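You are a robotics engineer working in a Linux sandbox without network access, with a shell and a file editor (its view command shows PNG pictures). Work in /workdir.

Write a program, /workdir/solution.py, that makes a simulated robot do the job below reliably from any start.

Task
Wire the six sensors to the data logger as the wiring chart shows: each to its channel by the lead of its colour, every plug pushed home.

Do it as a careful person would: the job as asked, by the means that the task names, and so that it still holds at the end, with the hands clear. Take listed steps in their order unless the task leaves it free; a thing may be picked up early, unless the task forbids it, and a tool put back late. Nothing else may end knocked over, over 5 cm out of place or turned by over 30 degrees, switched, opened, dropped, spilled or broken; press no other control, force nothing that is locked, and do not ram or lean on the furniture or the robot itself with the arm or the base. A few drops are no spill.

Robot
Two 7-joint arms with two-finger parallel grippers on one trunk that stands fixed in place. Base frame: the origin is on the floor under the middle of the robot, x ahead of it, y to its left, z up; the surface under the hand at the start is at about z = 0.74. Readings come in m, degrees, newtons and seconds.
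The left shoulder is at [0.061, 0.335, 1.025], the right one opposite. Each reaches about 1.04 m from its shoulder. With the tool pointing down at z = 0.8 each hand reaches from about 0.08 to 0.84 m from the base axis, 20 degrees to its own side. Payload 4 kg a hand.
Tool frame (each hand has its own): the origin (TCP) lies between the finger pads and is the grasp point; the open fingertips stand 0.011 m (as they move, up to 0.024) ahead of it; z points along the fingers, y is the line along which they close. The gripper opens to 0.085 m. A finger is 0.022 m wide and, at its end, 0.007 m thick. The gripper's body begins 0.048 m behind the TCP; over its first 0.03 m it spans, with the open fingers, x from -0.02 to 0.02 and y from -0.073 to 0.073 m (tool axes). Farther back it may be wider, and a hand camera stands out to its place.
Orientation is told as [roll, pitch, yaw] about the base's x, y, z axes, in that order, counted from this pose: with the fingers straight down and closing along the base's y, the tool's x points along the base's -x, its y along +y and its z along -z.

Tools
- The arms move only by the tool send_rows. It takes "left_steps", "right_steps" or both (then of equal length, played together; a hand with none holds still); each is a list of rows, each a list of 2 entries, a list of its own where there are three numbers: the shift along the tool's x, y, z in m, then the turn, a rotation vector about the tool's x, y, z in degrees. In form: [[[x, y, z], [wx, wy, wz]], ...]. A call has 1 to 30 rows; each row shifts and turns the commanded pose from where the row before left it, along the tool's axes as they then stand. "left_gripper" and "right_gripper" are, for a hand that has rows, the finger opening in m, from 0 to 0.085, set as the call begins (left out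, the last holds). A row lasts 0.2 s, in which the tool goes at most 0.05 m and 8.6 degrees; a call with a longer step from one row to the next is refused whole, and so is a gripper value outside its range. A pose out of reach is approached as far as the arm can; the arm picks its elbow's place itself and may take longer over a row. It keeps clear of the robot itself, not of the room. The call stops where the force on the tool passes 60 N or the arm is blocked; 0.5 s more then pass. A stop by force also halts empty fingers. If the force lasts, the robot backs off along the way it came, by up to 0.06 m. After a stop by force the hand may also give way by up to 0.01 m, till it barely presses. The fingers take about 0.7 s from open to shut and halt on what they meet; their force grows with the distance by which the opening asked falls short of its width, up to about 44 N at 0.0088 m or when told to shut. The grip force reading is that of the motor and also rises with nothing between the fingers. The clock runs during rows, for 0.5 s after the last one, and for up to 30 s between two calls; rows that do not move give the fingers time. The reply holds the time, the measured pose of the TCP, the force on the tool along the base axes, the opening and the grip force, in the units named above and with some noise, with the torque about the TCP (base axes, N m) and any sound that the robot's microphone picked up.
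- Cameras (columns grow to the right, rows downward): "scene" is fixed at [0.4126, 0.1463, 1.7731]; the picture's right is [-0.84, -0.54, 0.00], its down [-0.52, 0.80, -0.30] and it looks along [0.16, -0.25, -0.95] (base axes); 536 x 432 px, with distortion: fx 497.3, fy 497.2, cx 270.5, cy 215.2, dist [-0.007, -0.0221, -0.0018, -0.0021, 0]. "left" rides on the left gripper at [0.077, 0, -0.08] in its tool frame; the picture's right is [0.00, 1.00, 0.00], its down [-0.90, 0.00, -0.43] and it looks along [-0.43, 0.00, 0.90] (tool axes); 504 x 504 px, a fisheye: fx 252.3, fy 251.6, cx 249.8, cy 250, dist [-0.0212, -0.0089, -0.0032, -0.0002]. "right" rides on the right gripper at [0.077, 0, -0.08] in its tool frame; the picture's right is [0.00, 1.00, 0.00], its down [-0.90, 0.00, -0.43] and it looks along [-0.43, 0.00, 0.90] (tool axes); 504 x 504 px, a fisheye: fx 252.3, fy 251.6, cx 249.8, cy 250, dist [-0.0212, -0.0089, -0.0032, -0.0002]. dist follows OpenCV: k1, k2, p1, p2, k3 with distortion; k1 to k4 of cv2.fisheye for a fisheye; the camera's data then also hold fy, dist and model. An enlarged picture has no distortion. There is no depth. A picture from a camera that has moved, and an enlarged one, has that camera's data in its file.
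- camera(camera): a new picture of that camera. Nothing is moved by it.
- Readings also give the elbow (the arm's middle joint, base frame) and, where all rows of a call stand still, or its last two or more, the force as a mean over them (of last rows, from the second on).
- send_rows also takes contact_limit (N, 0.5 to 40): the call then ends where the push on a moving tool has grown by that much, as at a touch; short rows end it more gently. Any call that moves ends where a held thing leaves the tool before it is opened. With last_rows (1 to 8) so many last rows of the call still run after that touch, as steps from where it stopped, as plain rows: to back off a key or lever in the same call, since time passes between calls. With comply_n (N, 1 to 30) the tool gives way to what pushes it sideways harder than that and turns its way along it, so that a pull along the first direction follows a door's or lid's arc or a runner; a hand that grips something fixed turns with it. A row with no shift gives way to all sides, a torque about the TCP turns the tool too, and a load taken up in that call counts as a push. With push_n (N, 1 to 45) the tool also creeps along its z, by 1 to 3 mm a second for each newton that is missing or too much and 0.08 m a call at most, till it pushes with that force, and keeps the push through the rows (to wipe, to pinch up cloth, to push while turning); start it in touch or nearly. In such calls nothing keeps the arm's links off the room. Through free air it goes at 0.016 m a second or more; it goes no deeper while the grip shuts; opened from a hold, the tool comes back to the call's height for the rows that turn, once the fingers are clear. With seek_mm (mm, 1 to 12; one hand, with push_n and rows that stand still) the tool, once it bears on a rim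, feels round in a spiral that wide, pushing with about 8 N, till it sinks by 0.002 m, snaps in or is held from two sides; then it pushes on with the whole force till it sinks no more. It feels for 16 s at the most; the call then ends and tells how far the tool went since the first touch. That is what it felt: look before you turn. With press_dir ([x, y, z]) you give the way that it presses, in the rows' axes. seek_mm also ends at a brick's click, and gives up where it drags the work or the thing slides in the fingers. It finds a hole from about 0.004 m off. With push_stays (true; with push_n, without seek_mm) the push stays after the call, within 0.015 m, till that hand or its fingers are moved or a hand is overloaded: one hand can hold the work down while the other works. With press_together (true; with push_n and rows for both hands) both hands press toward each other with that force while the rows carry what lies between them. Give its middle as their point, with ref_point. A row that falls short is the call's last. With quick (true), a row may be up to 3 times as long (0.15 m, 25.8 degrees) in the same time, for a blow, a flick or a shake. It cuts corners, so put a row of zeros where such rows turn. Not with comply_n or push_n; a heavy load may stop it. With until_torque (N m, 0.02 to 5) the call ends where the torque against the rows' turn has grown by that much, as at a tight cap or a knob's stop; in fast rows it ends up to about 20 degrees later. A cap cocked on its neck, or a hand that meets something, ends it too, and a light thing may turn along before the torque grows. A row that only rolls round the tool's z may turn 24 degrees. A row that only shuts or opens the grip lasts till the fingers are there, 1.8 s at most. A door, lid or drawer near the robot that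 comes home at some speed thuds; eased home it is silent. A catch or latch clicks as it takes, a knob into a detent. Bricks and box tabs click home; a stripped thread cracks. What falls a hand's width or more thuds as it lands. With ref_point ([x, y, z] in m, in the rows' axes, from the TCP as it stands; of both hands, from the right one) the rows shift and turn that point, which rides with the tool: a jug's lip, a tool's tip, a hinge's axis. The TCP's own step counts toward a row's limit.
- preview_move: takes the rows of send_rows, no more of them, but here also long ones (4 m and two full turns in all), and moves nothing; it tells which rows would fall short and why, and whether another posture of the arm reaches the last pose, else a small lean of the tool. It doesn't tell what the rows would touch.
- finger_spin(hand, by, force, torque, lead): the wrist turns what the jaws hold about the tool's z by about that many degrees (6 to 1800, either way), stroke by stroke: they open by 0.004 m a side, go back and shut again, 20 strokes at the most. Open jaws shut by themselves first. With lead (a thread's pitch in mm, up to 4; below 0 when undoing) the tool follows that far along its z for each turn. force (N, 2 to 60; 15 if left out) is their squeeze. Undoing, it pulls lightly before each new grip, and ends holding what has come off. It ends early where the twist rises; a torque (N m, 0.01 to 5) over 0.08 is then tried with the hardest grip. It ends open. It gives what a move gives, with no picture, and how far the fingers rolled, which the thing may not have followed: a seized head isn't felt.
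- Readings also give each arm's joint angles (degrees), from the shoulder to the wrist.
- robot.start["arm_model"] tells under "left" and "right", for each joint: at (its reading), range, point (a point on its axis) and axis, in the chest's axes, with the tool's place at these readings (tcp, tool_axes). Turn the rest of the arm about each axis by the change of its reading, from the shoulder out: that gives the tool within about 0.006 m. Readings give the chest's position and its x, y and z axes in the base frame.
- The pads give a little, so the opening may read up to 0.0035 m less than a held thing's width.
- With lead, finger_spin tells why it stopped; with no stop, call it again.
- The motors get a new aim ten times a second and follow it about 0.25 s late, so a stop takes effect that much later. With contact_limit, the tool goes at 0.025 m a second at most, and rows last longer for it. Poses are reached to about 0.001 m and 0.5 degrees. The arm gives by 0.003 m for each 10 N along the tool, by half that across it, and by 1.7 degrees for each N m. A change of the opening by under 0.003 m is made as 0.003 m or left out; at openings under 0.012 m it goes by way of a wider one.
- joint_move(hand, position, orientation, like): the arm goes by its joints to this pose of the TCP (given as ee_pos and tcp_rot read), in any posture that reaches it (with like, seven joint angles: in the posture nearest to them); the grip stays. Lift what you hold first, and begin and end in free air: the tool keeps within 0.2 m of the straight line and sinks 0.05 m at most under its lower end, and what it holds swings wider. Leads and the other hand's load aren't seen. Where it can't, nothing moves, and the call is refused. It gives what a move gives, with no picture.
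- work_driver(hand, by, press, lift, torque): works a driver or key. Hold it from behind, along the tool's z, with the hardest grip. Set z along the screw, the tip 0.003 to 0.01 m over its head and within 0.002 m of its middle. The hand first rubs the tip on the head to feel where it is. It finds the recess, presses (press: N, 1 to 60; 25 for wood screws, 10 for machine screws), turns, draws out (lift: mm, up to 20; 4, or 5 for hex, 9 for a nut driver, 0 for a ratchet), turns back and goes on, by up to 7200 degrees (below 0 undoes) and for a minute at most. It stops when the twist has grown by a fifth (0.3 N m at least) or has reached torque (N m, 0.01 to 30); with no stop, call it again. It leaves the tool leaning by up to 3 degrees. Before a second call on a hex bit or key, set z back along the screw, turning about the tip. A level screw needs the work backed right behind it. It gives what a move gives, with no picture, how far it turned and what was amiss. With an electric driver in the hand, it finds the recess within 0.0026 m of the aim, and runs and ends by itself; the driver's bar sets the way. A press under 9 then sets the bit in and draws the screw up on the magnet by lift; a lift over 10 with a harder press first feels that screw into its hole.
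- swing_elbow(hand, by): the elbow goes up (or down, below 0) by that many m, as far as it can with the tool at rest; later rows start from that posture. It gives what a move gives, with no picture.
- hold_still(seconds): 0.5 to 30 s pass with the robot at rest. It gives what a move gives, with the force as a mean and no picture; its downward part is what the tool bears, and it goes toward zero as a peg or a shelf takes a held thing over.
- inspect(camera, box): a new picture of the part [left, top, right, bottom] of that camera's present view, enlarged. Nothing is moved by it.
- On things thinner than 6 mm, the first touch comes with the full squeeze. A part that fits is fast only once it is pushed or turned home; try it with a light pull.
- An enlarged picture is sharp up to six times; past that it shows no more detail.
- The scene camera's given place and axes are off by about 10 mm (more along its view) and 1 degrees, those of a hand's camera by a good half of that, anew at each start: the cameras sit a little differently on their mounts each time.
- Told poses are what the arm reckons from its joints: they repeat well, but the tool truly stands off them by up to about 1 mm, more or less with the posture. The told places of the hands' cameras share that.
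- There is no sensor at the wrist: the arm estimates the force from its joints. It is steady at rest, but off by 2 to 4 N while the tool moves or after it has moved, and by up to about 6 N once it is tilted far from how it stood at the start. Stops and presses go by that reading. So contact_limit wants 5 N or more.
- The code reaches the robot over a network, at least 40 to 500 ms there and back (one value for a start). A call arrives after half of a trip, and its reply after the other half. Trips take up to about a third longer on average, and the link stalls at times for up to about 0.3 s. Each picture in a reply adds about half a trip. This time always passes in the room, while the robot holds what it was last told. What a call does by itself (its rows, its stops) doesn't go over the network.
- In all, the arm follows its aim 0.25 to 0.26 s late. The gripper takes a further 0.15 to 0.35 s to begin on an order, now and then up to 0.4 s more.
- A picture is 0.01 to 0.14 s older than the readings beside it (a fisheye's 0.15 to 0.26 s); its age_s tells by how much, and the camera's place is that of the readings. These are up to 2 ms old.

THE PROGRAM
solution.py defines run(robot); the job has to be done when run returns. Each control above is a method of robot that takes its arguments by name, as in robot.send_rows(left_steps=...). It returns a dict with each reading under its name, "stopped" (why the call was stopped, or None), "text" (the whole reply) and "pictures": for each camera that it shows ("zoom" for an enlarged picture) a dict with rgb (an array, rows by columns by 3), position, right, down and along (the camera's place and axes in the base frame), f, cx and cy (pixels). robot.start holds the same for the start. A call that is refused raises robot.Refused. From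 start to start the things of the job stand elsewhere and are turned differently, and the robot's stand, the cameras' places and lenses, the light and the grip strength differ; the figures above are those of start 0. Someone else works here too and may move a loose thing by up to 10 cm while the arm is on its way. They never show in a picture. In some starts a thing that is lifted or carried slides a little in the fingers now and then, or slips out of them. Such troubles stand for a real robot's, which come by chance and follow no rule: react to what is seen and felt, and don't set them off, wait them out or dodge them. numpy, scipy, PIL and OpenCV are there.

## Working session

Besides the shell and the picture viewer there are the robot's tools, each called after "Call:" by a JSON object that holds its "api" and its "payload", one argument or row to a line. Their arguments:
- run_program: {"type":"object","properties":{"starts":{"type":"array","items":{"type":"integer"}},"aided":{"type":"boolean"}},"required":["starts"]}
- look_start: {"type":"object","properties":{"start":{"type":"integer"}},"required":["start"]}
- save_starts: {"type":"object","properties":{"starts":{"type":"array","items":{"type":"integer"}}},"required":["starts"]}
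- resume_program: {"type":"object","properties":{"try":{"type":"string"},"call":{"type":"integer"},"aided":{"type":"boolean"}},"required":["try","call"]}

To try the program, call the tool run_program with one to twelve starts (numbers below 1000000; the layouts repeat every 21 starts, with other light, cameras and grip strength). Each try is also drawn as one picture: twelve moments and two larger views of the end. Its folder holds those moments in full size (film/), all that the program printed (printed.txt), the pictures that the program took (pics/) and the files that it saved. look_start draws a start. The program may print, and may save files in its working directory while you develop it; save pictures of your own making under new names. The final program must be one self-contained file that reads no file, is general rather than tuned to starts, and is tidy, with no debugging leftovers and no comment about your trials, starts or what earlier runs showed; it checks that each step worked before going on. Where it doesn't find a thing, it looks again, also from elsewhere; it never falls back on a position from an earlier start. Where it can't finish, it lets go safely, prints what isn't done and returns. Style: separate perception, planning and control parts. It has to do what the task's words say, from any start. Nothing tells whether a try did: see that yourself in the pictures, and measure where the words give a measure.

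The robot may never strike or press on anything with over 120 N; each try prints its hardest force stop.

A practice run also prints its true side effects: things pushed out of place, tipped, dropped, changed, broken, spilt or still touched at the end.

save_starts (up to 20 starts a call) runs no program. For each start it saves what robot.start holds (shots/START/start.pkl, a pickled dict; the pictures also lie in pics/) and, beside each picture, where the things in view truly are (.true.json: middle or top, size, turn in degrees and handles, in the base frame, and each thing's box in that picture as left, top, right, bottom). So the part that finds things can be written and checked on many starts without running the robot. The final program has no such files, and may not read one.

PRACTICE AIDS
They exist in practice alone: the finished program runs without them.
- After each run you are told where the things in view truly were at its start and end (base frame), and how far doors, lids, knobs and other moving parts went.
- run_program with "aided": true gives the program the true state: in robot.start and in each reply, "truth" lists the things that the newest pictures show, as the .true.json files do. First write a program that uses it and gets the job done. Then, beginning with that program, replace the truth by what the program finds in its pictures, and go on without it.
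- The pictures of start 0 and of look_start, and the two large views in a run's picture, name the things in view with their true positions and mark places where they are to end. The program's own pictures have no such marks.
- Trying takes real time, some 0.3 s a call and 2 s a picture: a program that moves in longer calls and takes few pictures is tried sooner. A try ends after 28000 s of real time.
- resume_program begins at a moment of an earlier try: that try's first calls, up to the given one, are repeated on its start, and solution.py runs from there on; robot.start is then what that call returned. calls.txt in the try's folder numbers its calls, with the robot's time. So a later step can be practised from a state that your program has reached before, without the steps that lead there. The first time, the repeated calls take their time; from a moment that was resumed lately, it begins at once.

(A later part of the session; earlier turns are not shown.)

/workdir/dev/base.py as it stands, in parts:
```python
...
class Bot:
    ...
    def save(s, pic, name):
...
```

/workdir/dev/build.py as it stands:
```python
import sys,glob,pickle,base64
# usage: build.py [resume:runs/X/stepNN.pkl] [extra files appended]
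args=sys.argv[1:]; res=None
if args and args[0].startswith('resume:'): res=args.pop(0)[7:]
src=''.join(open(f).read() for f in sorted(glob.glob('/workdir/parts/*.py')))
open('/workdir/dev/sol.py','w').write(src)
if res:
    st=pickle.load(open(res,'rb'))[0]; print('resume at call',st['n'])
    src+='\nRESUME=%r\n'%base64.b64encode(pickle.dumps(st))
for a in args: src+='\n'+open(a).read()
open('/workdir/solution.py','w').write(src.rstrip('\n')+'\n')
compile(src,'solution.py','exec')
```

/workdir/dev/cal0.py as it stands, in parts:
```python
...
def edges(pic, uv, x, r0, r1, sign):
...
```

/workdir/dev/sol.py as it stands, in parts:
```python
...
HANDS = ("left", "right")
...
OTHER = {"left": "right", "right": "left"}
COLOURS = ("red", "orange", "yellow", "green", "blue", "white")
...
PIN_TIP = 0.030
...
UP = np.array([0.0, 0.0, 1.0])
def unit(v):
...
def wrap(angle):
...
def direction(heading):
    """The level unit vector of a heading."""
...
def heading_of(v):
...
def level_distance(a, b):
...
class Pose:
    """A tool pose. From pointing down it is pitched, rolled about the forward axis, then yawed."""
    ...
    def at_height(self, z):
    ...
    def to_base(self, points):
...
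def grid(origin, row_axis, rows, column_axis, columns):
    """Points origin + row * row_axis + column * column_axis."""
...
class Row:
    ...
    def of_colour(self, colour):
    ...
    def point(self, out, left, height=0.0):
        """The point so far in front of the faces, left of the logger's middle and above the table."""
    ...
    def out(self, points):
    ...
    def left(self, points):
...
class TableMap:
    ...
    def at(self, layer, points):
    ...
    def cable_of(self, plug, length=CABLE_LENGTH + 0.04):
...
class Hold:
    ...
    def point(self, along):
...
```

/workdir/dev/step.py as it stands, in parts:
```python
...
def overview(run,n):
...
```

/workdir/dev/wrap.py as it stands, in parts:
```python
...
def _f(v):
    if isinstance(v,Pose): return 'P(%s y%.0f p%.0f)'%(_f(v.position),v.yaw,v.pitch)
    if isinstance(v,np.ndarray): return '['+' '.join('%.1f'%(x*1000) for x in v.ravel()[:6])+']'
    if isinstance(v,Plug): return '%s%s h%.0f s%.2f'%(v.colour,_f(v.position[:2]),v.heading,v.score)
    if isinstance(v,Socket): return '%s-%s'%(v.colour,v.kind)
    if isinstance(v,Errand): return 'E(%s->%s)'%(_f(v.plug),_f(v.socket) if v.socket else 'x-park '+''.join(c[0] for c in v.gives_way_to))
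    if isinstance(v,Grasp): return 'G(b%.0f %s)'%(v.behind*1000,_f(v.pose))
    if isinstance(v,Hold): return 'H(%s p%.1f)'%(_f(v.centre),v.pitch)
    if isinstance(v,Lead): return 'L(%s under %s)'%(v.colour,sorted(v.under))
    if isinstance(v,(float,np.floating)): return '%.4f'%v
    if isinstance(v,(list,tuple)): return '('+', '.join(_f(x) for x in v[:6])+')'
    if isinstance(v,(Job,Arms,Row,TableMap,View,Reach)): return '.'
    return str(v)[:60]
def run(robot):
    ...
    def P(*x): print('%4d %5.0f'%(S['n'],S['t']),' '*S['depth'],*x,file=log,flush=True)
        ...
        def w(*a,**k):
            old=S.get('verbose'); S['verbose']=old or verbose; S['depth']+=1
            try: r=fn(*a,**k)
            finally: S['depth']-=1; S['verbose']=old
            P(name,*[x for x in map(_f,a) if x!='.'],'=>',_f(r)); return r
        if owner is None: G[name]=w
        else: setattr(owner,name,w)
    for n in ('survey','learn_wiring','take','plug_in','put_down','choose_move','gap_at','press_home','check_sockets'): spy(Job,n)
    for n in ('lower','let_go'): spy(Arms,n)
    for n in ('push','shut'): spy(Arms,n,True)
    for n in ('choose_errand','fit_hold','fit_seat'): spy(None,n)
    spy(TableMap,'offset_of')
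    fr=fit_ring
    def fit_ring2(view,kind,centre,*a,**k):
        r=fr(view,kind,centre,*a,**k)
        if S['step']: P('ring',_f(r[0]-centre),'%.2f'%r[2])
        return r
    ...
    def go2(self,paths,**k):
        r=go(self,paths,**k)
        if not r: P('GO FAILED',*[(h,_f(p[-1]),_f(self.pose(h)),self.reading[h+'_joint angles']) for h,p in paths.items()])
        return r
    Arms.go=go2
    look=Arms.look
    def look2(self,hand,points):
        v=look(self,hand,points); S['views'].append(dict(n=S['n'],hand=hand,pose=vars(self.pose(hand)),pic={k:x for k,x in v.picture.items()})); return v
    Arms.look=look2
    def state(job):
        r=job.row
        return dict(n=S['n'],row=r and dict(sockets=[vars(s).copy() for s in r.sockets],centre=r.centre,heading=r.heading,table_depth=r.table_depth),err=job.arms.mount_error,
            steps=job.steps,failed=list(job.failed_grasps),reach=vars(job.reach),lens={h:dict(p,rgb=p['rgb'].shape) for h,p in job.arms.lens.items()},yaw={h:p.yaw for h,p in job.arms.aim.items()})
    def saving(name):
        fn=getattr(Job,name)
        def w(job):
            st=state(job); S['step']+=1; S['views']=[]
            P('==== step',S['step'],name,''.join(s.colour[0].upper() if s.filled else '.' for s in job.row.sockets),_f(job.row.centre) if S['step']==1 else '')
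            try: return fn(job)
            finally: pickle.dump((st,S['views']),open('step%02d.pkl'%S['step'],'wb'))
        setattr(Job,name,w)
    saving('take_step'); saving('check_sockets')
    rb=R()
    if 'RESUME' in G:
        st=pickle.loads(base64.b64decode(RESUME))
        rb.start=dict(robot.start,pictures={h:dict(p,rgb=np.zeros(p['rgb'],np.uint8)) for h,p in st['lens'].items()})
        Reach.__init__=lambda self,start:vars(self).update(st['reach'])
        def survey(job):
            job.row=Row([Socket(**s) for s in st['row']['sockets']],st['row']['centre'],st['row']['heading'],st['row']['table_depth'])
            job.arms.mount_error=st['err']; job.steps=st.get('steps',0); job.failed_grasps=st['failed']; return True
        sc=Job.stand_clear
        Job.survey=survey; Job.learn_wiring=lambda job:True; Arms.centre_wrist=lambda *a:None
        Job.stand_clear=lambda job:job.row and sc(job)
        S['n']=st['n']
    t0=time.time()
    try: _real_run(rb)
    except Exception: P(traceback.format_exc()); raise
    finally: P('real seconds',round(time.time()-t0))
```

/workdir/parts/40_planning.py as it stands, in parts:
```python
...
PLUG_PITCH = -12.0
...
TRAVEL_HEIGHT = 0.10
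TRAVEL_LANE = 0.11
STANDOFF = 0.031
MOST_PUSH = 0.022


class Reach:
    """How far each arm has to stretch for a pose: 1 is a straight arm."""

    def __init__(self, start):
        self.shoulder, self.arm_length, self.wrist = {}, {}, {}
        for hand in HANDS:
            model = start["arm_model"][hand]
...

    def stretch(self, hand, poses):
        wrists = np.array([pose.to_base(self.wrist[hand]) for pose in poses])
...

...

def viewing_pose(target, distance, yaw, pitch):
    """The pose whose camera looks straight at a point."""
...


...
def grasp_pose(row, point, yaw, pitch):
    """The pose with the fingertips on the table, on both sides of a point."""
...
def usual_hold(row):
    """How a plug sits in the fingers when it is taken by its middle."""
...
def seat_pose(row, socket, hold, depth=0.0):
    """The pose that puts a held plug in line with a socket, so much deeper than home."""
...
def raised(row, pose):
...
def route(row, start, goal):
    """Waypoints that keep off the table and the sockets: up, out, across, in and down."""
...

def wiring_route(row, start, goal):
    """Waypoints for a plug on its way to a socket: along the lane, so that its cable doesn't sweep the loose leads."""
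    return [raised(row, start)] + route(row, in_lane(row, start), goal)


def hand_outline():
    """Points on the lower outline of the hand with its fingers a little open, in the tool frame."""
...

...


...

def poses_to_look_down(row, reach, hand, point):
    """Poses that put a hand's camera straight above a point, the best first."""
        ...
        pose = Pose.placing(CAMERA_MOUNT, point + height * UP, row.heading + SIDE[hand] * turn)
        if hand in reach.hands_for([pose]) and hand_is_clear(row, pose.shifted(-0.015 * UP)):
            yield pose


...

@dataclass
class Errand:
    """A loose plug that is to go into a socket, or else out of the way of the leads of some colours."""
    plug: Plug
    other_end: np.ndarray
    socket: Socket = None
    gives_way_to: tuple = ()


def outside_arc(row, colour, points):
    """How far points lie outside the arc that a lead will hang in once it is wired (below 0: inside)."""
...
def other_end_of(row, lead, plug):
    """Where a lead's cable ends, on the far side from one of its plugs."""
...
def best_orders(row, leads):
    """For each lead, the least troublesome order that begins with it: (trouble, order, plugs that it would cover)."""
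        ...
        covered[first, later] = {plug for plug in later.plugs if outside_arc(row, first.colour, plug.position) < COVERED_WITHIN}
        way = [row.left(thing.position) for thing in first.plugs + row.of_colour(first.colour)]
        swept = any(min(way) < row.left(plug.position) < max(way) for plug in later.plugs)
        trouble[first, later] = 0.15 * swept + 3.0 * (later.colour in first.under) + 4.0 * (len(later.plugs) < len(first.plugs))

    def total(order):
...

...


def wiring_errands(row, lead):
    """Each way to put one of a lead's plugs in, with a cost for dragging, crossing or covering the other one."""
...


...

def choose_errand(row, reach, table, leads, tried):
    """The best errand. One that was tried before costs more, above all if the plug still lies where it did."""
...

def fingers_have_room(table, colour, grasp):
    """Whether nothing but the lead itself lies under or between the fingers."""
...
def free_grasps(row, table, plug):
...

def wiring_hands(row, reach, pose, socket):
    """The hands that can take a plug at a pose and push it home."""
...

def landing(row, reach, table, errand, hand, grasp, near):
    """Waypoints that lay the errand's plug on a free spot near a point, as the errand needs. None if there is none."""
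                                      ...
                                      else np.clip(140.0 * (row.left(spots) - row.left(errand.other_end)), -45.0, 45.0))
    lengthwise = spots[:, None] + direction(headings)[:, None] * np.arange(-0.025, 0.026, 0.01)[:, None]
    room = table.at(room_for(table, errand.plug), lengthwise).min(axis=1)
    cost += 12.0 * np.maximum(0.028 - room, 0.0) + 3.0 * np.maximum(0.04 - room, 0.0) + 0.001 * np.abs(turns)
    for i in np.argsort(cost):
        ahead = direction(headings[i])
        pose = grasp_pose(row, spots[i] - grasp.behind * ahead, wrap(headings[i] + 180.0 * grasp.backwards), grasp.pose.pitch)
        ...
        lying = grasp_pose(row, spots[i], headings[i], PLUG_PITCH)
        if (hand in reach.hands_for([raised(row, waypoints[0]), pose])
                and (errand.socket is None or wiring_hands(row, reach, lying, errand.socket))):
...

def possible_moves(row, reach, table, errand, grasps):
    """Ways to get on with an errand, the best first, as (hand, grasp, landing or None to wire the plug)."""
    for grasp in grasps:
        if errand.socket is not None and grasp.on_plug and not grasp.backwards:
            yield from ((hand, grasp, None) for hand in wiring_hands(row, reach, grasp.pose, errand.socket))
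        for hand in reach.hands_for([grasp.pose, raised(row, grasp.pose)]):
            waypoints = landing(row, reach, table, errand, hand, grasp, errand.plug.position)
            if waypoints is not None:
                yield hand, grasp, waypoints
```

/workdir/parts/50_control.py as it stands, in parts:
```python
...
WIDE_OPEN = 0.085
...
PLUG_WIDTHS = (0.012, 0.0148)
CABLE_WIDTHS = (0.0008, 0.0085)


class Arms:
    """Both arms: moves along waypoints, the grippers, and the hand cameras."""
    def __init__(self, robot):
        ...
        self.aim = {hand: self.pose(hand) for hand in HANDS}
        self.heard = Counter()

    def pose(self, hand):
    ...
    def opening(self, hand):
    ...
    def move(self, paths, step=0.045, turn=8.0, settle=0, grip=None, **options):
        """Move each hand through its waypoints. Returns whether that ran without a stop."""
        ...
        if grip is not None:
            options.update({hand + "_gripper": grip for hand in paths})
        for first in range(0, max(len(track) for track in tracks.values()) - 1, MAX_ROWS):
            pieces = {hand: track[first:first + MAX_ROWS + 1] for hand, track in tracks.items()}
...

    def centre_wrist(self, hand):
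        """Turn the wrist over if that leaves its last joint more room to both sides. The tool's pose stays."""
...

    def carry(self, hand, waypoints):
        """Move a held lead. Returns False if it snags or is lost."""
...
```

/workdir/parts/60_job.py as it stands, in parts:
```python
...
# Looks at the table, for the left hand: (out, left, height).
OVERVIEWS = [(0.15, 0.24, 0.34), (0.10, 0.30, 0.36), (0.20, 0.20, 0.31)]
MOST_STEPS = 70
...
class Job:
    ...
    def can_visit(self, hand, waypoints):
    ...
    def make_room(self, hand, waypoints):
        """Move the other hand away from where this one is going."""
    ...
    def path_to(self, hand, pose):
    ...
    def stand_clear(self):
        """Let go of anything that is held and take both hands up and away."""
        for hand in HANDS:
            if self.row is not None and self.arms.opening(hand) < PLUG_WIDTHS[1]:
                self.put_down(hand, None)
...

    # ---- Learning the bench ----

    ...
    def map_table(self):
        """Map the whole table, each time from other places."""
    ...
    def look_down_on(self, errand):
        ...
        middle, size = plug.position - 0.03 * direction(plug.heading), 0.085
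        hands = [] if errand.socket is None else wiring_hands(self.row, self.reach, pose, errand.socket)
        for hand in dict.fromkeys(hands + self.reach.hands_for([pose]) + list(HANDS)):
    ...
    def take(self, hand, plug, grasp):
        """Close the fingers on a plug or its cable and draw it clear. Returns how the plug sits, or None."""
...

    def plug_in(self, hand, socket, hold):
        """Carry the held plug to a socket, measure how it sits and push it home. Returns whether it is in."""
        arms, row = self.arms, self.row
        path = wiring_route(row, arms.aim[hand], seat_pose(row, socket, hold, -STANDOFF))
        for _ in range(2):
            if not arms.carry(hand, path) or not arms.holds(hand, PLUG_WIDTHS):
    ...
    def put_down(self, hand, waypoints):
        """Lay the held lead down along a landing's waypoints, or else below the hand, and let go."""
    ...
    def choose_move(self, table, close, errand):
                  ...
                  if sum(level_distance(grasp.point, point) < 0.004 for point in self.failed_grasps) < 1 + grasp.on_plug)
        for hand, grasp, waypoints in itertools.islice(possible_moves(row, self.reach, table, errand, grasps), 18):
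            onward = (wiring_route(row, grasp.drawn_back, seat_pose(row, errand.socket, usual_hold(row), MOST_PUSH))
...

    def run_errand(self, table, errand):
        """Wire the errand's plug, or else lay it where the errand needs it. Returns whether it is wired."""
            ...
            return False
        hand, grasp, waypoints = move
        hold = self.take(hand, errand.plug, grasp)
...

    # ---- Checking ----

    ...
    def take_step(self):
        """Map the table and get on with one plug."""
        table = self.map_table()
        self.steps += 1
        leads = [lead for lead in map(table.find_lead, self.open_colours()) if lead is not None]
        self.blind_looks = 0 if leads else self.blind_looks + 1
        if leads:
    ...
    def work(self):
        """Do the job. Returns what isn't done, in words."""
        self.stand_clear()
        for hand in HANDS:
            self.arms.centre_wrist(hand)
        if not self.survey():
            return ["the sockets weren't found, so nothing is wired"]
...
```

```bash
cd /workdir && cp -r parts tmp/parts_020 && python - <<'E'
p='parts/40_planning.py'
s=open(p).read()
a=s.index('    def stretch(self'); b=s.index('def viewing_pose')
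s=s[:a]+'''    def stretches(self, hand, poses):
        wrists = np.array([pose.to_base(self.wrist[hand]) for pose in poses])
        return np.linalg.norm(wrists - self.shoulder[hand], axis=1) / self.arm_length[hand]

    def allows(self, hand, poses):
        stretches = self.stretches(hand, poses)
        return 0.35 < stretches.min() and stretches.max() < 0.98

    def hands_for(self, poses):
        """The hands that reach all of the poses, the more comfortable one first."""
        return sorted((hand for hand in HANDS if self.allows(hand, poses)), key=lambda hand: self.stretches(hand, poses).max())


'''+s[b:]
s=s.replace("if hand in reach.hands_for([pose]) and hand_is_clear","if reach.allows(hand, [pose]) and hand_is_clear")
s=s.replace("if (hand in reach.hands_for([raised(row, waypoints[0]), pose])","if (reach.allows(hand, [raised(row, waypoints[0]), pose])")
a=s.index('def wiring_route'); b=s.index('def hand_outline')
s=s[:a]+'''def hanging_pose(row, reach, hand, point, height):
    """The pose, at a height, from which a held lead hangs down to a point. The higher, the more the hand tilts."""
    tilt = np.clip((height - TRAVEL_HEIGHT) / 0.3, 0.0, 1.0)
    yaw = row.heading + tilt * np.clip(wrap(heading_of(point - reach.shoulder[hand]) - row.heading), -45.0, 45.0)
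    pose = Pose(point + DROOP * direction(yaw), yaw, PLUG_PITCH + tilt * (HANGING_PITCH - PLUG_PITCH))
    return pose.at_height(row.table_z + height)


def lifting_route(row, reach, hand, start, track):
    """Waypoints that lift a lead by one plug until it hangs free of the others, and then lay it along a track."""
    under = start.position - row.inward * max(DROOP, TRAVEL_LANE + DROOP - row.out(start.position))
    heights = np.linspace(HANGING_LENGTH, TRAVEL_HEIGHT, len(track))
    stops = [(under, 0.35), (under, FREE_HEIGHT), (track[0], FREE_HEIGHT), *zip(track, heights)]
    return [raised(row, start)] + [hanging_pose(row, reach, hand, point, height) for point, height in stops]


'''+s[b:]
s=s.replace("MOST_PUSH = 0.022\n","""MOST_PUSH = 0.022

# A lead that hangs from the hand: how far behind and below the grasp its other end is, and the hand's height and pitch.
DROOP = 0.045
HANGING_LENGTH = 0.49
FREE_HEIGHT = 0.58
HANGING_PITCH = -50.0
TRACK_LENGTH = 0.42
""")

# split the two planning sections and put "how" before "which"
i=s.index('# ====',s.index('def poses_to_look_down')); j=s.index('# ====',s.index('def choose_errand'))
head,which,how=s[:i],s[i:j],s[j:]
which=which.replace('''        way = [row.left(thing.position) for thing in first.plugs + row.of_colour(first.colour)]
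        swept = any(min(way) < row.left(plug.position) < max(way) for plug in later.plugs)
        trouble[first, later] = 0.15 * swept + 3.0 * (later.colour in first.under) + 4.0 * (len(later.plugs) < len(first.plugs))
''','''        trouble[first, later] = 1.5 * (later.colour in first.under) + 4.0 * (len(later.plugs) < len(first.plugs))
''')
a=which.index('def wiring_errands'); b=which.index('def choose_errand')
which=which[:a]+'''def wiring_errands(row, reach, table, lead):
    """Each way to put one of a lead's plugs in, with a cost for a poor track or for handing the lead over."""
    for socket in [socket for socket in row.of_colour(lead.colour) if not socket.filled]:
        tracks = free_tracks(row, table, socket) if len(lead.plugs) == 2 else [(0.0, None)]
        for plug in lead.plugs:
            errand = Errand(plug, other_end_of(row, lead, plug), socket, tracks)
            pose = grasp_pose(row, plug.position, plug.heading, PLUG_PITCH)
            costs = [cost for cost, _, _ in wiring_routes(row, reach, errand, pose)]
            yield min(costs + [tracks[0][0] + 0.7]), errand


def possible_errands(row, reach, table, leads):
    """Everything that could be done next, each with a cost."""
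    blocked = {plug: not any(grasp.on_plug for grasp in free_grasps(row, table, plug)) for lead in leads for plug in lead.plugs}
    for trouble, order, in_the_way in best_orders(row, leads):
        for place, lead in enumerate(order):
            earlier = tuple(other.colour for other in order[:place])
            for plug in [plug for plug in lead.plugs if plug in in_the_way]:
                yield (trouble + 0.1 * blocked[plug] + 0.2 * len(lead.under),
                       Errand(plug, other_end_of(row, lead, plug), gives_way_to=earlier))
        for cost, errand in wiring_errands(row, reach, table, order[0]):
            yield trouble + 3.0 * len(in_the_way) + cost + 0.8 * blocked[errand.plug], errand


'''+which[b:]
which=which.replace('''    """A loose plug that is to go into a socket, or else out of the way of the leads of some colours."""
    plug: Plug
    other_end: np.ndarray
    socket: Socket = None
''','''    """A loose plug that is to go into a socket, or else out of the way of the leads of some colours."""
    plug: Plug
    other_end: np.ndarray
    socket: Socket = None
    tracks: list = None
''')
a=how.index('def wiring_hands'); b=how.index('def landing')
how=how[:a]+'''def room_from(table, taken):
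    """How far each place on the table is from the places that are taken, and from the table's edges."""
    return ndimage.distance_transform_edt(table.seen & ~taken) * table.step


def crowding(table, room, centres, headings, wanted):
    """A cost for plugs that would lie at places with too little room for the fingers, or with less than is wanted."""
    lengthwise = centres[:, None] + direction(headings)[:, None] * np.arange(-0.025, 0.026, 0.01)[:, None]
    least = table.at(room, lengthwise).min(axis=1)
    return 12.0 * np.maximum(0.028 - least, 0.0) + 3.0 * np.maximum(wanted - least, 0.0)


def free_tracks(row, table, socket):
    """Tracks to lay a hanging lead along on its way to a socket, as (cost, points), the best first.

    A track begins on free table, toward the lead's other socket, and bends outward as far as its length asks.
    """
    side = np.sign(sum(row.left(other.position) - row.left(socket.position) for other in row.of_colour(socket.colour)))
    end = row.point(TRAVEL_LANE + DROOP, row.left(socket.position))
    tips = grid(row.point(0.0, row.left(socket.position)), -row.inward, np.arange(0.08, row.table_depth - 0.05, 0.02),
                side * row.leftward, np.arange(0.2, TRACK_LENGTH, 0.02)).reshape(-1, 3)
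    bulges = np.sqrt(np.maximum(TRACK_LENGTH ** 2 - level_distance(tips, end) ** 2, 0.0)) / 2
    bends = (tips + end) / 2 + side * np.cross(UP, unit(tips - end)) * bulges[:, None]
    headings = np.array([heading_of(way) for way in tips - bends])
    room = room_from(table, table.others[socket.colour] > 0.4)
    cost = (2.0 * crowding(table, room, tips - PIN_TIP * direction(headings), headings, 0.06) + 0.5 * bulges
            + 10.0 * np.maximum(row.out(bends) - row.table_depth, 0.0)
            + 0.01 * np.maximum(np.abs(wrap(headings - row.heading)) - 80.0, 0.0))
    return [(cost[i], np.array([tips[i], bends[i], end])) for i in np.argsort(cost)[:40]]


def wiring_routes(row, reach, errand, start):
    """For each hand that can bring a plug from a pose to its socket: (cost, hand, waypoints), the best first."""
    hold, routes = usual_hold(row), []
    before, deepest = (seat_pose(row, errand.socket, hold, depth) for depth in (-STANDOFF, MOST_PUSH))
    for hand in reach.hands_for([start, raised(row, start), raised(row, before), deepest]):
        for cost, track in errand.tracks:
            waypoints = [start] if track is None else lifting_route(row, reach, hand, start, track)
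            if reach.allows(hand, waypoints):
                routes.append((cost, hand, waypoints))
                break
    return sorted(routes, key=lambda option: option[0])


def stays_behind(table, plug):
    """Where something stays on the table when a plug is lifted a little."""
    own = table.shares[plug.colour] > 0.4
    lifted = np.vstack([plug.position + np.outer([0.01, 0.0, -0.01], direction(plug.heading)), table.cable_of(plug, 0.2)])
    own[own] = level_distance(table.points[own][:, None], lifted).min(axis=1) > 0.012
    return own | (table.others[plug.colour] > 0.4)


'''+how[b:]
a=how.index('    lengthwise = spots[:, None]'); b=how.index('    for i in np.argsort(cost):\n        ahead')
how=how[:a]+'''    cost += crowding(table, room_from(table, stays_behind(table, errand.plug)), spots, headings, 0.04) + 0.001 * np.abs(turns)
'''+how[b:]
how=how.replace('''        if (reach.allows(hand, [raised(row, waypoints[0]), pose])
                and (errand.socket is None or wiring_hands(row, reach, lying, errand.socket))):
''','''        if (reach.allows(hand, [raised(row, waypoints[0]), *waypoints])
                and (errand.socket is None or wiring_routes(row, reach, errand, lying))):
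''')
a=how.index('def possible_moves')
how=how[:a]+'''def possible_moves(row, reach, table, errand, grasps):
    """Ways to get on with an errand, the best first."""
    for grasp in grasps:
        if errand.socket is not None and grasp.on_plug and not grasp.backwards:
            yield from (Move(hand, grasp, waypoints, wires=True)
                        for _, hand, waypoints in wiring_routes(row, reach, errand, grasp.drawn_back)
                        if reach.allows(hand, [grasp.pose]))
        for hand in reach.hands_for([grasp.pose, grasp.drawn_back, raised(row, grasp.pose)]):
            waypoints = landing(row, reach, table, errand, hand, grasp, errand.plug.position)
            if waypoints is not None:
                yield Move(hand, grasp, waypoints, wires=False)
'''
how=how.replace('''def fingers_have_room''','''@dataclass
class Move:
    """A grasp by a hand, and the waypoints that follow: on the way to the socket, or else those of a landing."""
    hand: str
    grasp: Grasp
    waypoints: list
    wires: bool


def fingers_have_room''')
open(p,'w').write(head+which+how)

p='parts/50_control.py'
s=open(p).read()
a=s.index('    def centre_wrist'); b=s.index('    def carry')
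s=s[:a]+'''    def is_limber(self, hand):
        """Whether an arm has its elbow out and its wrist turned over, which lets the hand turn far to both sides."""
        angles = self.reading[hand + "_joint angles"]
        return angles[4] < -90.0 and abs(angles[6]) < 110.0

    def limber_up(self, hand):
        """Bring an arm into that posture. The tool's pose stays."""
        try:
            self.reading = self.robot.joint_move(hand=hand, position=self.reading[hand + "_ee_pos"],
                                                 orientation=self.reading[hand + "_tcp_rot"], like=LIMBER_POSTURE)
        except self.robot.Refused:
            return
        self.aim[hand] = self.pose(hand)

'''+s[b:]
s=s.replace("CABLE_WIDTHS = (0.0008, 0.0085)\n","CABLE_WIDTHS = (0.0008, 0.0085)\nLIMBER_POSTURE = [-70.0, 35.0, -90.0, 78.0, -145.0, -100.0, -25.0]\n")
s=s.replace('''        self.heard = Counter()
''','''        self.grip = {hand: WIDE_OPEN for hand in HANDS}
        self.heard = Counter()
''')
s=s.replace('''            options.update({hand + "_gripper": grip for hand in paths})
''','''            self.grip.update({hand: grip for hand in paths})
            options.update({hand + "_gripper": grip for hand in paths})
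''')
open(p,'w').write(s)

p='parts/60_job.py'
s=open(p).read()
s=s.replace("(0.20, 0.20, 0.31)]","(0.13, 0.19, 0.33)]")
s=s.replace("if self.row is not None and self.arms.opening(hand) < PLUG_WIDTHS[1]:","if self.arms.grip[hand] == 0.0:")
s=s.replace('''    # ---- Learning the bench''','''    def limber_up(self):
        """Give both arms the posture in which they can take plugs that lie any way, if they have lost it."""
        stiff = [hand for hand in HANDS if not self.arms.is_limber(hand)]
        if stiff:
            self.stand_clear()
        for hand in stiff:
            self.arms.limber_up(hand)

    # ---- Learning the bench''')
s=s.replace('''        self.stand_clear()
        for hand in HANDS:
            self.arms.centre_wrist(hand)
''','''        self.limber_up()
''')
s=s.replace('''        table = self.map_table()
        self.steps += 1
''','''        table = self.map_table()
        self.limber_up()
        self.steps += 1
''')
s=s.replace("hands = [] if errand.socket is None else wiring_hands(self.row, self.reach, pose, errand.socket)","hands = [] if errand.socket is None else [hand for _, hand, _ in wiring_routes(self.row, self.reach, errand, pose)]")
s=s.replace('''    def plug_in(self, hand, socket, hold):
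        """Carry the held plug to a socket, measure how it sits and push it home. Returns whether it is in."""
        arms, row = self.arms, self.row
        path = wiring_route(row, arms.aim[hand], seat_pose(row, socket, hold, -STANDOFF))
''','''    def plug_in(self, hand, waypoints, socket, hold):
        """Carry the held plug by waypoints to a socket, measure how it sits and push it home. Returns whether it is in."""
        arms, row = self.arms, self.row
        path = waypoints[1:] if len(waypoints) == 1 else waypoints
        path = path + route(row, waypoints[-1], seat_pose(row, socket, hold, -STANDOFF))
''')
a=s.index('        for hand, grasp, waypoints in itertools.islice'); b=s.index('    def run_errand')
s=s[:a]+'''        for move in itertools.islice(possible_moves(row, self.reach, table, errand, grasps), 18):
            onward = (move.waypoints + route(row, move.waypoints[-1], seat_pose(row, errand.socket, usual_hold(row), MOST_PUSH))
                      if move.wires else route(row, move.grasp.drawn_back, move.waypoints[0]) + move.waypoints)
            path = self.path_to(move.hand, move.grasp.pose) + onward
            if self.can_visit(move.hand, path) and self.make_room(move.hand, path):
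                return move
        return None

'''+s[b:]
a=s.index('        hand, grasp, waypoints = move'); b=s.index('    # ---- Checking')
s=s[:a]+'''        hand, waypoints = move.hand, move.waypoints
        hold = self.take(hand, errand.plug, move.grasp)
        if hold is None:
            self.failed_grasps.append(move.grasp.point)
            return False
        if move.wires:
            if self.plug_in(hand, waypoints, errand.socket, hold):
                return True
            waypoints = landing(self.row, self.reach, table, errand, hand, move.grasp, self.arms.aim[hand].position)
        self.put_down(hand, waypoints)
        return False

'''+s[b:]
s=s.replace('''        path = waypoints[1:] if len(waypoints) == 1 else waypoints
        path = path + route(''','''        path = waypoints + route(''')
open(p,'w').write(s)

p='dev/wrap.py'
s=open(p).read()
s=s.replace("Arms.centre_wrist=lambda *a:None\n        Job.stand_clear=lambda job:job.row and sc(job)","lu=Job.limber_up\n        Job.limber_up=lambda job:job.row and lu(job)")
s=s.replace("        sc=Job.stand_clear\n","")
s=s.replace("    if isinstance(v,Hold)","    if isinstance(v,Move): return 'M(%s %s %s)'%(v.hand,_f(v.grasp),' '.join(_f(p) for p in v.waypoints[-3:]))\n    if isinstance(v,Hold)")
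s=s.replace("for n in ('lower','let_go')","for n in ('lower','let_go','limber_up')")
s=s.replace("""    Arms.look=look2
""","""    Arms.look=look2
    il=Arms.is_limber
    def il2(self,hand):
        P('joints',hand,[round(a) for a in self.reading[hand+'_joint angles']]); return il(self,hand)
    Arms.is_limber=il2
    if G.get('WATCH'):
        carry=Arms.carry
        def carry2(self,hand,wp):
            if max(p.position[2] for p in wp)<1.2: return carry(self,hand,wp)
            for i,part in enumerate([wp[:2],wp[2:3],wp[3:5],wp[5:6],wp[6:]]):
                if not carry(self,hand,part): return False
                P('watch',i,_f(self.pose(hand)),[round(a) for a in self.reading[hand+'_joint angles']],self.reading[hand+'_force'])
                o=OTHER[hand]; c=self.pose(hand).position; c[2]=.95
                if i in (0,1,2):
                    import PIL.Image
                    PIL.Image.fromarray(rb.camera(camera=o)['pictures'][o]['rgb']).save('watch%02d_%d.png'%(S['step'],i))
            return True
        Arms.carry=carry2
""")
s=s.replace("    t0=time.time()\n","    if G.get('STEP_LIMIT'):\n        G['MOST_STEPS']=STEP_LIMIT; Job.check_sockets=lambda job:(setattr(job,'can_go_on',lambda:False),saving('map_table'),job.map_table(),[])[-1]\n    t0=time.time()\n")
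open(p,'w').write(s)
E
python dev/build.py dev/wrap.py && cat > dev/t9.py <<'E'
from step import *
import time
for a in sys.argv[1:]:
    run,n=a.split(':'); m,row,reach,views,st=overview(run,int(n))
    L=[l for l in map(m.find_lead,[c for c in COLOURS if not all(s.filled for s in row.of_colour(c))]) if l]
    t=time.time()
    print(a,[(l.colour,sorted(l.under)) for l in L if l.under],[('%.1f'%tr,''.join(l.colour[0] for l in o)) for tr,o,w in sorted(best_orders(row,L),key=lambda x:x[0])][:3])
    e=choose_errand(row,reach,m,L,[]); t1=time.time()
    mv=next(possible_moves(row,reach,m,e,free_grasps(row,m,e.plug)),None)
    print('  ',e.plug.colour,row.out(e.plug.position).round(3),row.left(e.plug.position).round(3),e.socket and (e.socket.kind,round(e.tracks[0][0],2)),e.gives_way_to,mv and (mv.hand,mv.wires,[(row.out(p.position).round(2),row.left(p.position).round(2),round(p.yaw)) for p in mv.waypoints[-3:]]),round(t1-t,1),round(time.time()-t1,1))
E
cd dev; python t9.py 020_start0:5 020_start0:14 020_start0:16 020_start15:4 020_start15:9 020_start1:5 020_start1:23 020_start6:1 020_start6:14 020_start6:20 | sed 's/np.float64//g'
```

```text
020_start0:5 [('red', ['orange']), ('blue', ['yellow'])] [('2.0', 'owrygb'), ('3.0', 'worygb'), ('4.0', 'yorgbw')]
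   orange 0.077 -0.085 ('channel', (0.03)) () ('right', True, [((0.04), (-0.48), -24), ((0.12), (-0.27), -5), ((0.11), (-0.06), 0)]) 0.5 0.0
020_start0:14 [('blue', ['yellow'])] [('0.0', 'ygb'), ('0.0', 'gyb'), ('1.5', 'byg')]
   green 0.17 0.34 ('channel', (0.04)) () ('right', True, [((0.19), (0.39), 45), ((0.23), (0.18), 28), ((0.11), (-0.02), 0)]) 0.2 0.0
020_start0:16 [] [('0.0', 'gb'), ('0.0', 'bg')]
   green 0.161 0.409 ('sensor', (0.03)) () ('left', True, [((0.19), (-0.12), -45), ((0.23), (0.09), -28), ((0.11), (0.29), 0)]) 0.1 0.0
020_start15:4 [] [('1.0', 'yowrgb'), ('2.0', 'ryogbw'), ('2.0', 'oywrgb')]
   yellow 0.141 -0.147 ('sensor', (0.04)) () ('right', True, [((0.18), (-0.18), 3), ((0.23), (0.04), 20), ((0.11), (0.2), 0)]) 0.5 0.0
020_start15:9 [] [('0.0', 'wrgb'), ('1.0', 'rgbw'), ('1.0', 'bwrg')]
   white 0.084 0.239 ('channel', (0.06)) () ('right', True, [((0.16), (-0.53), -33), ((0.19), (-0.3), -8), ((0.11), (-0.1), 0)]) 0.3 0.0
020_start1:5 [] [('0.0', 'bwrgy'), ('0.0', 'wrgyb'), ('2.0', 'rgybw')]
   white 0.084 0.258 ('channel', (0.03)) () ('right', True, [((0.04), (-0.52), -28), ((0.12), (-0.31), -5), ((0.11), (-0.1), 0)]) 0.5 0.0
020_start1:23 [] [('0.0', 'y')]
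   yellow 0.257 -0.139 ('channel', (0.03)) () ('left', True, [((0.04), (0.51), 10), ((0.12), (0.3), -10), ((0.11), (0.1), 0)]) 0.1 0.0
020_start6:1 [('blue', ['yellow'])] [('3.0', 'oybwgr'), ('3.0', 'yobwgr'), ('4.0', 'roygbw')]
   white 0.107 0.188 None ('yellow', 'orange', 'blue') ('left', False, [((0.27), (0.27), 6), ((0.19), (0.28), 6)]) 0.5 0.1
020_start6:14 [] [('0.0', 'gw'), ('0.0', 'wg')]
   white 0.207 0.243 ('channel', (0.03)) () ('right', True, [((0.04), (-0.51), -19), ((0.12), (-0.31), 0), ((0.11), (-0.1), 0)]) 0.2 0.0
020_start6:20 [] [('0.0', 'w')]
   white 0.253 0.193 ('channel', (0.03)) () ('right', True, [((0.04), (-0.51), -19), ((0.12), (-0.31), 0), ((0.11), (-0.1), 0)]) 0.1 0.0
```

```bash
cd /workdir && sed -i 's/np.arange(0.08, row.table_depth - 0.05, 0.02)/np.arange(0.12, row.table_depth - 0.05, 0.02)/' parts/40_planning.py && echo "WATCH=True; STEP_LIMIT=8" > dev/opt.py && python dev/build.py dev/opt.py dev/wrap.py
```

```text
(no output)
```

Call:
{"api": "run_program", "payload": {
  "starts": [15,1,0]
}}

```text
start 15: the program ran to its end; ended at 376 s after 240 calls; force stops 0; side effects: none; picture: runs/021_start15/film.png
truly, at the start (base frame, m): red lead middle [0.473, -0.057, 0.743]; red plug middle [0.603, -0.054, 0.747], turned -102.0 degrees; red plug middle [0.591, -0.113, 0.747], turned -102.0 degrees; green lead middle [0.501, 0.116, 0.744]; green plug middle [0.613, 0.19, 0.747], turned -66.0 degrees; green plug middle [0.624, 0.135, 0.747], turned -65.0 degrees; yellow lead middle [0.441, -0.248, 0.743]; yellow plug middle [0.567, -0.279, 0.747], turned -117.0 degrees; yellow plug middle [0.54, -0.332, 0.747], turned -117.0 degrees; blue lead middle [0.475, -0.405, 0.743]; blue plug middle [0.603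, -0.429, 0.747], turned -114.0 degrees; blue plug middle [0.578, -0.484, 0.747], turned -114.0 degrees; white lead middle [0.505, 0.052, 0.744]; white plug middle [0.631, 0.084, 0.747], turned -85.0 degrees; white plug middle [0.633, 0.027, 0.747], turned -90.0 degrees; orange lead middle [0.456, -0.145, 0.743]
truly, at the end (base frame, m): red lead middle [0.473, -0.057, 0.743]; red plug middle [0.603, -0.054, 0.747], turned -102.0 degrees; red plug middle [0.591, -0.113, 0.747], turned -102.0 degrees; green lead middle [0.42, 0.1, 0.744]; green plug middle [0.512, 0.197, 0.747], turned -47.0 degrees; green plug middle [0.518, 0.133, 0.747], turned -106.0 degrees; yellow lead middle [0.527, -0.042, 0.754]; yellow plug middle [0.685, 0.07, 0.784], turned -91.0 degrees; yellow plug middle [0.493, -0.248, 0.747], turned -176.0 degrees; blue lead middle [0.475, -0.405, 0.743]; blue plug middle [0.603, -0.429, 0.747], turned -114.0 degrees; blue plug middle [0.578, -0.484, 0.747], turned -114.0 degrees; white lead middle [0.476, 0.147, 0.746]; white plug middle [0.619, 0.106, 0.747], turned 88.0 degrees; white plug middle [0.564, 0.265, 0.747], turned 125.0 degrees; orange lead middle [0.456, -0.145, 0.743]
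Not done: the red lead isn't in its sensor socket; the green lead isn't in its sensor socket; the yellow lead isn't in its channel socket; the red lead isn't in its channel socket; the blue lead isn't in its channel socket; the green lead isn't in its channel socket; the orange lead isn't in its channel socket; the white lead isn't in its channel socket; the blue lead isn't in its sensor socket; the white lead isn't in its sensor socket; the orange lead isn't in its sensor socket

start 1: the program ran to its end; ended at 668 s after 284 calls; force stops 0; side effects: none; picture: runs/021_start1/film.png
truly, at the start (base frame, m): red lead middle [0.371, -0.01, 0.743]; red plug middle [0.49, 0.041, 0.747], turned -80.0 degrees; red plug middle [0.5, -0.018, 0.747], turned -80.0 degrees; green lead middle [0.295, 0.124, 0.742]; green plug middle [0.418, 0.166, 0.747], turned -79.0 degrees; green plug middle [0.423, 0.108, 0.747], turned -87.0 degrees; yellow lead middle [0.339, -0.24, 0.743]; yellow plug middle [0.466, -0.212, 0.747], turned -91.0 degrees; yellow plug middle [0.465, -0.272, 0.747], turned -91.0 degrees; blue lead middle [0.318, -0.437, 0.743]; blue plug middle [0.428, -0.369, 0.747], turned -71.0 degrees; blue plug middle [0.448, -0.425, 0.747], turned -71.0 degrees; white lead middle [0.399, 0.145, 0.743]; white plug middle [0.522, 0.176, 0.747], turned -91.0 degrees; white plug middle [0.53, 0.115, 0.747], turned -91.0 degrees; orange lead middle [0.428, -0.098, 0.743]
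truly, at the end (base frame, m): red lead middle [0.371, -0.01, 0.743]; red plug middle [0.49, 0.041, 0.747], turned -80.0 degrees; red plug middle [0.5, -0.018, 0.747], turned -80.0 degrees; green lead middle [0.3, 0.131, 0.742]; green plug middle [0.419, 0.15, 0.747], turned -93.0 degrees; green plug middle [0.433, 0.1, 0.747], turned -101.0 degrees; yellow lead middle [0.251, -0.132, 0.733]; yellow plug middle [0.36, -0.205, 0.747], turned -124.0 degrees; yellow plug middle [0.356, -0.173, 0.748], turned -104.0 degrees; blue lead middle [0.486, -0.174, 0.768]; blue plug middle [0.587, -0.28, 0.786], turned -91.0 degrees; blue plug middle [0.588, -0.06, 0.785], turned -90.0 degrees; white lead middle [0.471, -0.275, 0.76]; white plug middle [0.588, -0.18, 0.785], turned -90.0 degrees; white plug middle [0.587, -0.37, 0.785], turned -90.0 degrees; orange lead middle [0.495, -0.3, 0.769]
Not done: the red lead isn't in its sensor socket; the green lead isn't in its sensor socket; the yellow lead isn't in its sensor socket; the yellow lead isn't in its channel socket; the red lead isn't in its channel socket; the green lead isn't in its channel socket

start 0: the program ran to its end; ended at 605 s after 261 calls; force stops 0; side effects: none; picture: runs/021_start0/film.png
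truly, at the start (base frame, m): red lead middle [0.478, -0.126, 0.744]; red plug middle [0.589, -0.053, 0.747], turned -68.0 degrees; red plug middle [0.605, -0.112, 0.747], turned -73.0 degrees; green lead middle [0.493, 0.236, 0.743]; green plug middle [0.623, 0.239, 0.747], turned -102.0 degrees; green plug middle [0.611, 0.181, 0.747], turned -102.0 degrees; yellow lead middle [0.494, -0.316, 0.743]; yellow plug middle [0.623, -0.295, 0.747], turned -94.0 degrees; yellow plug middle [0.618, -0.356, 0.747], turned -94.0 degrees; blue lead middle [0.487, -0.488, 0.743]; blue plug middle [0.583, -0.401, 0.747], turned -61.0 degrees; blue plug middle [0.612, -0.453, 0.747], turned -61.0 degrees; white lead middle [0.417, 0.069, 0.743]; white plug middle [0.547, 0.07, 0.747], turned -103.0 degrees; white plug middle [0.534, 0.011, 0.747], turned -103.0 degrees; orange lead middle [0.495, -0.19, 0.744]
truly, at the end (base frame, m): red lead middle [0.497, -0.155, 0.744]; red plug middle [0.57, -0.048, 0.747], turned 152.0 degrees; red plug middle [0.611, -0.132, 0.747], turned 94.0 degrees; green lead middle [0.469, 0.291, 0.743]; green plug middle [0.607, 0.243, 0.747], turned -118.0 degrees; green plug middle [0.541, 0.205, 0.747], turned -110.0 degrees; yellow lead middle [0.38, -0.392, 0.74]; yellow plug middle [0.46, -0.26, 0.747], turned -52.0 degrees; yellow plug middle [0.524, -0.449, 0.747], turned -92.0 degrees; blue lead middle [0.408, -0.484, 0.742]; blue plug middle [0.512, -0.411, 0.747], turned -71.0 degrees; blue plug middle [0.546, -0.492, 0.747], turned -89.0 degrees; white lead middle [0.537, -0.359, 0.758]; white plug middle [0.688, -0.23, 0.785], turned -90.0 degrees; white plug middle [0.516, -0.57, 0.747], turned -171.0 degrees; orange lead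 middle [0.599, -0.35, 0.763]
Not done: the red lead isn't in its sensor socket; the green lead isn't in its sensor socket; the yellow lead isn't in its sensor socket; the yellow lead isn't in its channel socket; the red lead isn't in its channel socket; the blue lead isn't in its channel socket; the green lead isn't in its channel socket; the blue lead isn't in its sensor socket; the white lead isn't in its sensor socket
```

```bash
cd /workdir; python dev/brief.py 021_start15 021_start1 021_start0; grep -h "joints\|preview\|GO F" runs/021_start15/log.txt | cut -c1-190 | head -30; grep -h "watch\|choose_move.*P(.*P(.*P(.*P(" runs/021_start1/log.txt | cut -c1-250 | head -14; cd dev;  python seq.py 2 130 1070 021_start1:4,6,7,8,9 021_start0:6,9 021_start15:5
```

```text
## 021_start15
1 ............ G(611,191 h24 s.86)>park ryo {W<g} l b2 ok lay(539 229 y15) 
2 ............ G(618,135 h17 s.89)>park ryo {W<g} l b2 ok lay(509 132 y-12) 
3 ............ W(628,31 h-2 s.91)>park ryogb l b2 ok lay(559 258 y24) 
4 ............ Y(565,-276 h-27 s.90)>s r b2 ok IN 
5 ..Y......... GOFAIL R(602,-51 h-12 s.89)>park yow {R<oy} pv pv pv pv pv pv pv pv pv pv pv pv pv pv 
6 ..Y......... GOFAIL R(601,-51 h-11 s.90)>park yo {R<oy W<g} pv pv pv pv pv pv pv pv pv pv pv pv pv pv 
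7 ..Y......... GOFAIL Y(494,-243 h-87 s.89)>c {R<oy} pv pv pv pv pv pv pv pv pv pv pv pv 
8 ..Y......... GOFAIL B(602,-427 h-24 s.92)>park oywrg {R<oy} pv pv pv pv pv pv pv pv pv pv 
9 ..Y......... GOFAIL GOFAIL real seconds 517 
## 021_start1
1 ............ Y(460,-272 h0 s.90)>park obwrg r b2 ok lay(349 -168 y-19) 
2 ............ W(521,176 h-2 s.91)>c r b2 ok IN 
3 ........W... W(414,-518 h-80 s.96)>s r b2 ok IN 
4 ........W.W. O(550,-70 h-2 s.92)>c r b2 ok IN 
5 .......OW.W. O(481,-480 h-70 s.91)>s r b2 ok IN 
6 .......OW.WO B(442,-428 h18 s.90)>c r b2 ok IN 
7 .....B.OW.WO B(408,-425 h-81 s.89)>s r b2 ok IN 
8 .....B.OWBWO G(461,115 h-27 s.89)>park r l b29 ok lay(385 146 y7) 
9 .....B.OWBWO real seconds 960 
## 021_start0
1 ............ B(581,-402 h29 s.90)>park or {R<o} r b2 ok lay(510 -401 y9) 
2 ............ Y(620,-294 h-4 s.89)>park orbw {R<o} r b2 ok lay(449 -271 y12) 
3 ............ B(607,-455 h25 s.83)>park or {R<o} r b2 ok lay(540 -488 y-12) 
4 ............ Y(603,-355 h14 s.91)>park orbw {R<o Y<b} r b2 ok lay(519 -450 y1) 
5 ............ O(628,-215 h3 s.89)>s {R<o B<y} r b2 ok IN 
6 ...........O O(564,-281 h50 s.89)>c {B<oy} r b2 ok IN 
7 .......O...O G(607,182 h-12 s.87)>park rwy {B<y} l b2 ok lay(529 210 y-5) 
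8 .......O...O W(548,70 h-13 s.92)>c {B<y} r b2 ok IN 
9 .......OW..O real seconds 834 
   0     0  joints left [4, 21, -36, 82, 12, 80, 140]
   0     0  joints right [-45, 33, -88, 81, 34, 96, 142]
  65   108  joints left [-2, 47, -71, 54, -135, -102, -50]
  65   108  joints right [-35, 38, -65, 65, -146, -95, -21]
  86   151  joints left [-3, 49, -69, 42, -132, -108, -38]
  86   151  joints right [-31, 45, -62, 46, -140, -104, -10]
 107   196  joints left [9, 49, -62, 44, -136, -103, -48]
 107   196  joints right [-27, 40, -63, 63, -144, -95, -26]
 128   244  joints left [0, 44, -64, 53, -141, -100, -47]
 128   244  joints right [-35, 38, -65, 66, -146, -95, -21]
 160   346  GO FAILED ('left', 'P([605.0 171.1 1099.8] y0 p0)', 'P([605.0 170.0 1099.2] y-0 p-0)', [-2.4, 47.7, -64.7, 41.7, -135.5, -106.9, -36.5]) ('right', 'P([605.8 -428.9 1099.8] y0 p0)
 164   346  joints left [-2, 48, -65, 42, -136, -107, -36]
 164   346  joints right [-158, -33, -175, 76, -176, -64, -20]
 165   346  preview: right hand would fall short: row 2, 3 (row 2: joint 3, 5 at its end (1 is at the shoulder); short by 0.09 m and 8.0 degrees; another posture of the arm reaches the last 
 166   346  preview: right hand would fall short: row 2, 3 (row 2: joint 3, 5 at its end (1 is at the shoulder); short by 0.055 m and 28.0 degrees; another posture of the arm reaches the las
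 167   346  preview: right hand would fall short: row 2, 3 (row 2: joint 3, 5 at its end (1 is at the shoulder); short by 0.132 m and 35.0 degrees; another posture of the arm reaches the las
 168   346  preview: right hand would fall short: row 3 (row 3: joint 3, 5 at its end (1 is at the shoulder); short by 0.041 m and 46.0 degrees; another posture of the arm reaches the last p
 169   346  preview: right hand would fall short: row 2, 3, 4 (row 2: joint 3, 5 at its end (1 is at the shoulder); short by 0.068 m and 31.0 degrees; another posture of the arm reaches the 
 170   346  preview: right hand would fall short: row 2, 3 (row 2: joint 3, 5 at its end (1 is at the shoulder); short by 0.076 m and 8.0 degrees; another posture of the arm reaches the last
 171   346  preview: right hand would fall short: row 2, 3 (row 2: joint 3, 5 at its end (1 is at the shoulder); short by 0.036 m and 28.0 degrees; another posture of the arm reaches the las
 172   346  preview: right hand would fall short: row 2, 3 (row 2: joint 3, 5 at its end (1 is at the shoulder); short by 0.122 m and 35.0 degrees; another posture of the arm reaches the las
 173   346  preview: right hand would fall short: row 3 (row 3: joint 3, 5 at its end (1 is at the shoulder); short by 0.02 m and 46.0 degrees; another posture of the arm reaches the last po
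 174   346  preview: right hand would fall short: row 2, 3, 4 (row 2: joint 3, 5 at its end (1 is at the shoulder); short by 0.064 m and 31.0 degrees; another posture of the arm reaches the 
 175   346  preview: right hand would fall short: row 1, 2, 3 (row 1: joint 3, 5 at its end (1 is at the shoulder); short by 0.174 m and 12.0 degrees; another posture of the arm reaches the 
 176   346  preview: right hand would fall short: row 1, 2, 3, 4 (row 1: joint 3, 5 at its end (1 is at the shoulder); short by 0.157 m and 12.0 degrees; another posture of the arm reaches t
 177   346  preview: right hand would fall short: row 1, 2, 3 (row 1: joint 3, 5 at its end (1 is at the shoulder); short by 0.174 m and 12.0 degrees; another posture of the arm reaches the 
 178   346  preview: right hand would fall short: row 1, 2, 3, 4 (row 1: joint 3, 5 at its end (1 is at the shoulder); short by 0.157 m and 12.0 degrees; another posture of the arm reaches t
 180   354  GO FAILED ('left', 'P([575.2 61.1 1069.8] y0 p0)', 'P([574.8 61.0 1070.2] y0 p-0)', [8.6, 49.4, -63.0, 43.8, -136.0, -103.2, -48.3]) ('right', 'P([575.7 -318.9 1069.8] y0 p0)', '
 184   354  joints left [9, 49, -63, 44, -136, -103, -48]
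 184   354  joints right [-166, -29, -175, 73, -175, -74, -11]
  92   158  choose_move E(white[519.6 176.1] h-1 s0.94->white-channel) => M(right G(b2 P([513.6 176.2 766.2] y-1 p-12)) P([440.7 -606.5 1230.4] y-35 p-50) P([412.1 -377.3 1035.4] y-5 p-37) P([494.7 -180.6 840.4] y-0 p-12))
  98   182   watch 0 P([472.0 203.3 1090.4] y37 p-44) [24, 38, -64, 82, -106, -57, -66] [2.6, -1.0, 0.0]
 100   192   watch 1 P([468.0 208.4 1320.4] y45 p-50) [27, 32, -74, 50, -117, -73, -34] [2.0, -2.1, -0.8]
 103   230   watch 2 P([443.0 -606.6 1230.2] y-35 p-50) [-92, 51, -136, 101, -96, -95, -61] [0.3, 0.6, 2.3]
 105   244   watch 3 P([413.4 -378.1 1034.8] y-5 p-37) [-76, 54, -132, 132, -107, -81, -78] [2.3, -0.2, -0.6]
 106   260   watch 4 P([546.6 -181.2 802.3] y-0 p-12) [-21, 69, -79, 104, -96, -74, -82] [0.9, 0.2, 2.5]
 151   335  choose_move E(orange[550.8 -69.0] h-0 s0.89->orange-channel) => M(right G(b2 P([544.9 -69.0 766.2] y-0 p-12)) P([524.6 -560.2 1230.4] y-26 p-50) P([450.5 -346.8 1035.4] y-1 p-37) P([494.7 -140.7 840.4] y-0 p-12))
 157   358   watch 0 P([488.5 -46.4 1090.2] y29 p-44) [-27, 39, -104, 111, -100, -62, -72] [1.7, 1.4, -0.3]
 159   368   watch 1 P([486.8 -42.7 1320.2] y34 p-50) [-29, 33, -120, 78, -114, -79, -41] [1.1, -2.6, -0.8]
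 162   395   watch 2 P([526.0 -560.2 1228.7] y-26 p-50) [-79, 51, -129, 96, -93, -90, -58] [0.8, 1.0, 2.5]
 164   408   watch 3 P([449.6 -347.6 1034.9] y-1 p-37) [-67, 54, -126, 128, -103, -81, -77] [1.5, 1.0, 0.9]
 165   424   watch 4 P([545.5 -141.1 802.7] y-0 p-12) [-16, 70, -80, 101, -96, -75, -84] [-0.2, 0.6, 2.1]
 209   493  choose_move E(blue[443.9 -426.1] h18 s0.92->blue-channel) => M(right G(b2 P([438.3 -428.0 766.2] y18 p-12)) P([446.5 -476.0 1230.4] y-20 p-50) P([411.8 -246.3 1035.4] y10 p-37) P([494.9 -60.8 840.4] y-0 p-12))
 215   515   watch 0 P([405.5 -450.1 1090.5] y-16 p-44) [-112, 41, -135, 129, -114, -58, -64] [2.6, 0.2, -0.7]
```

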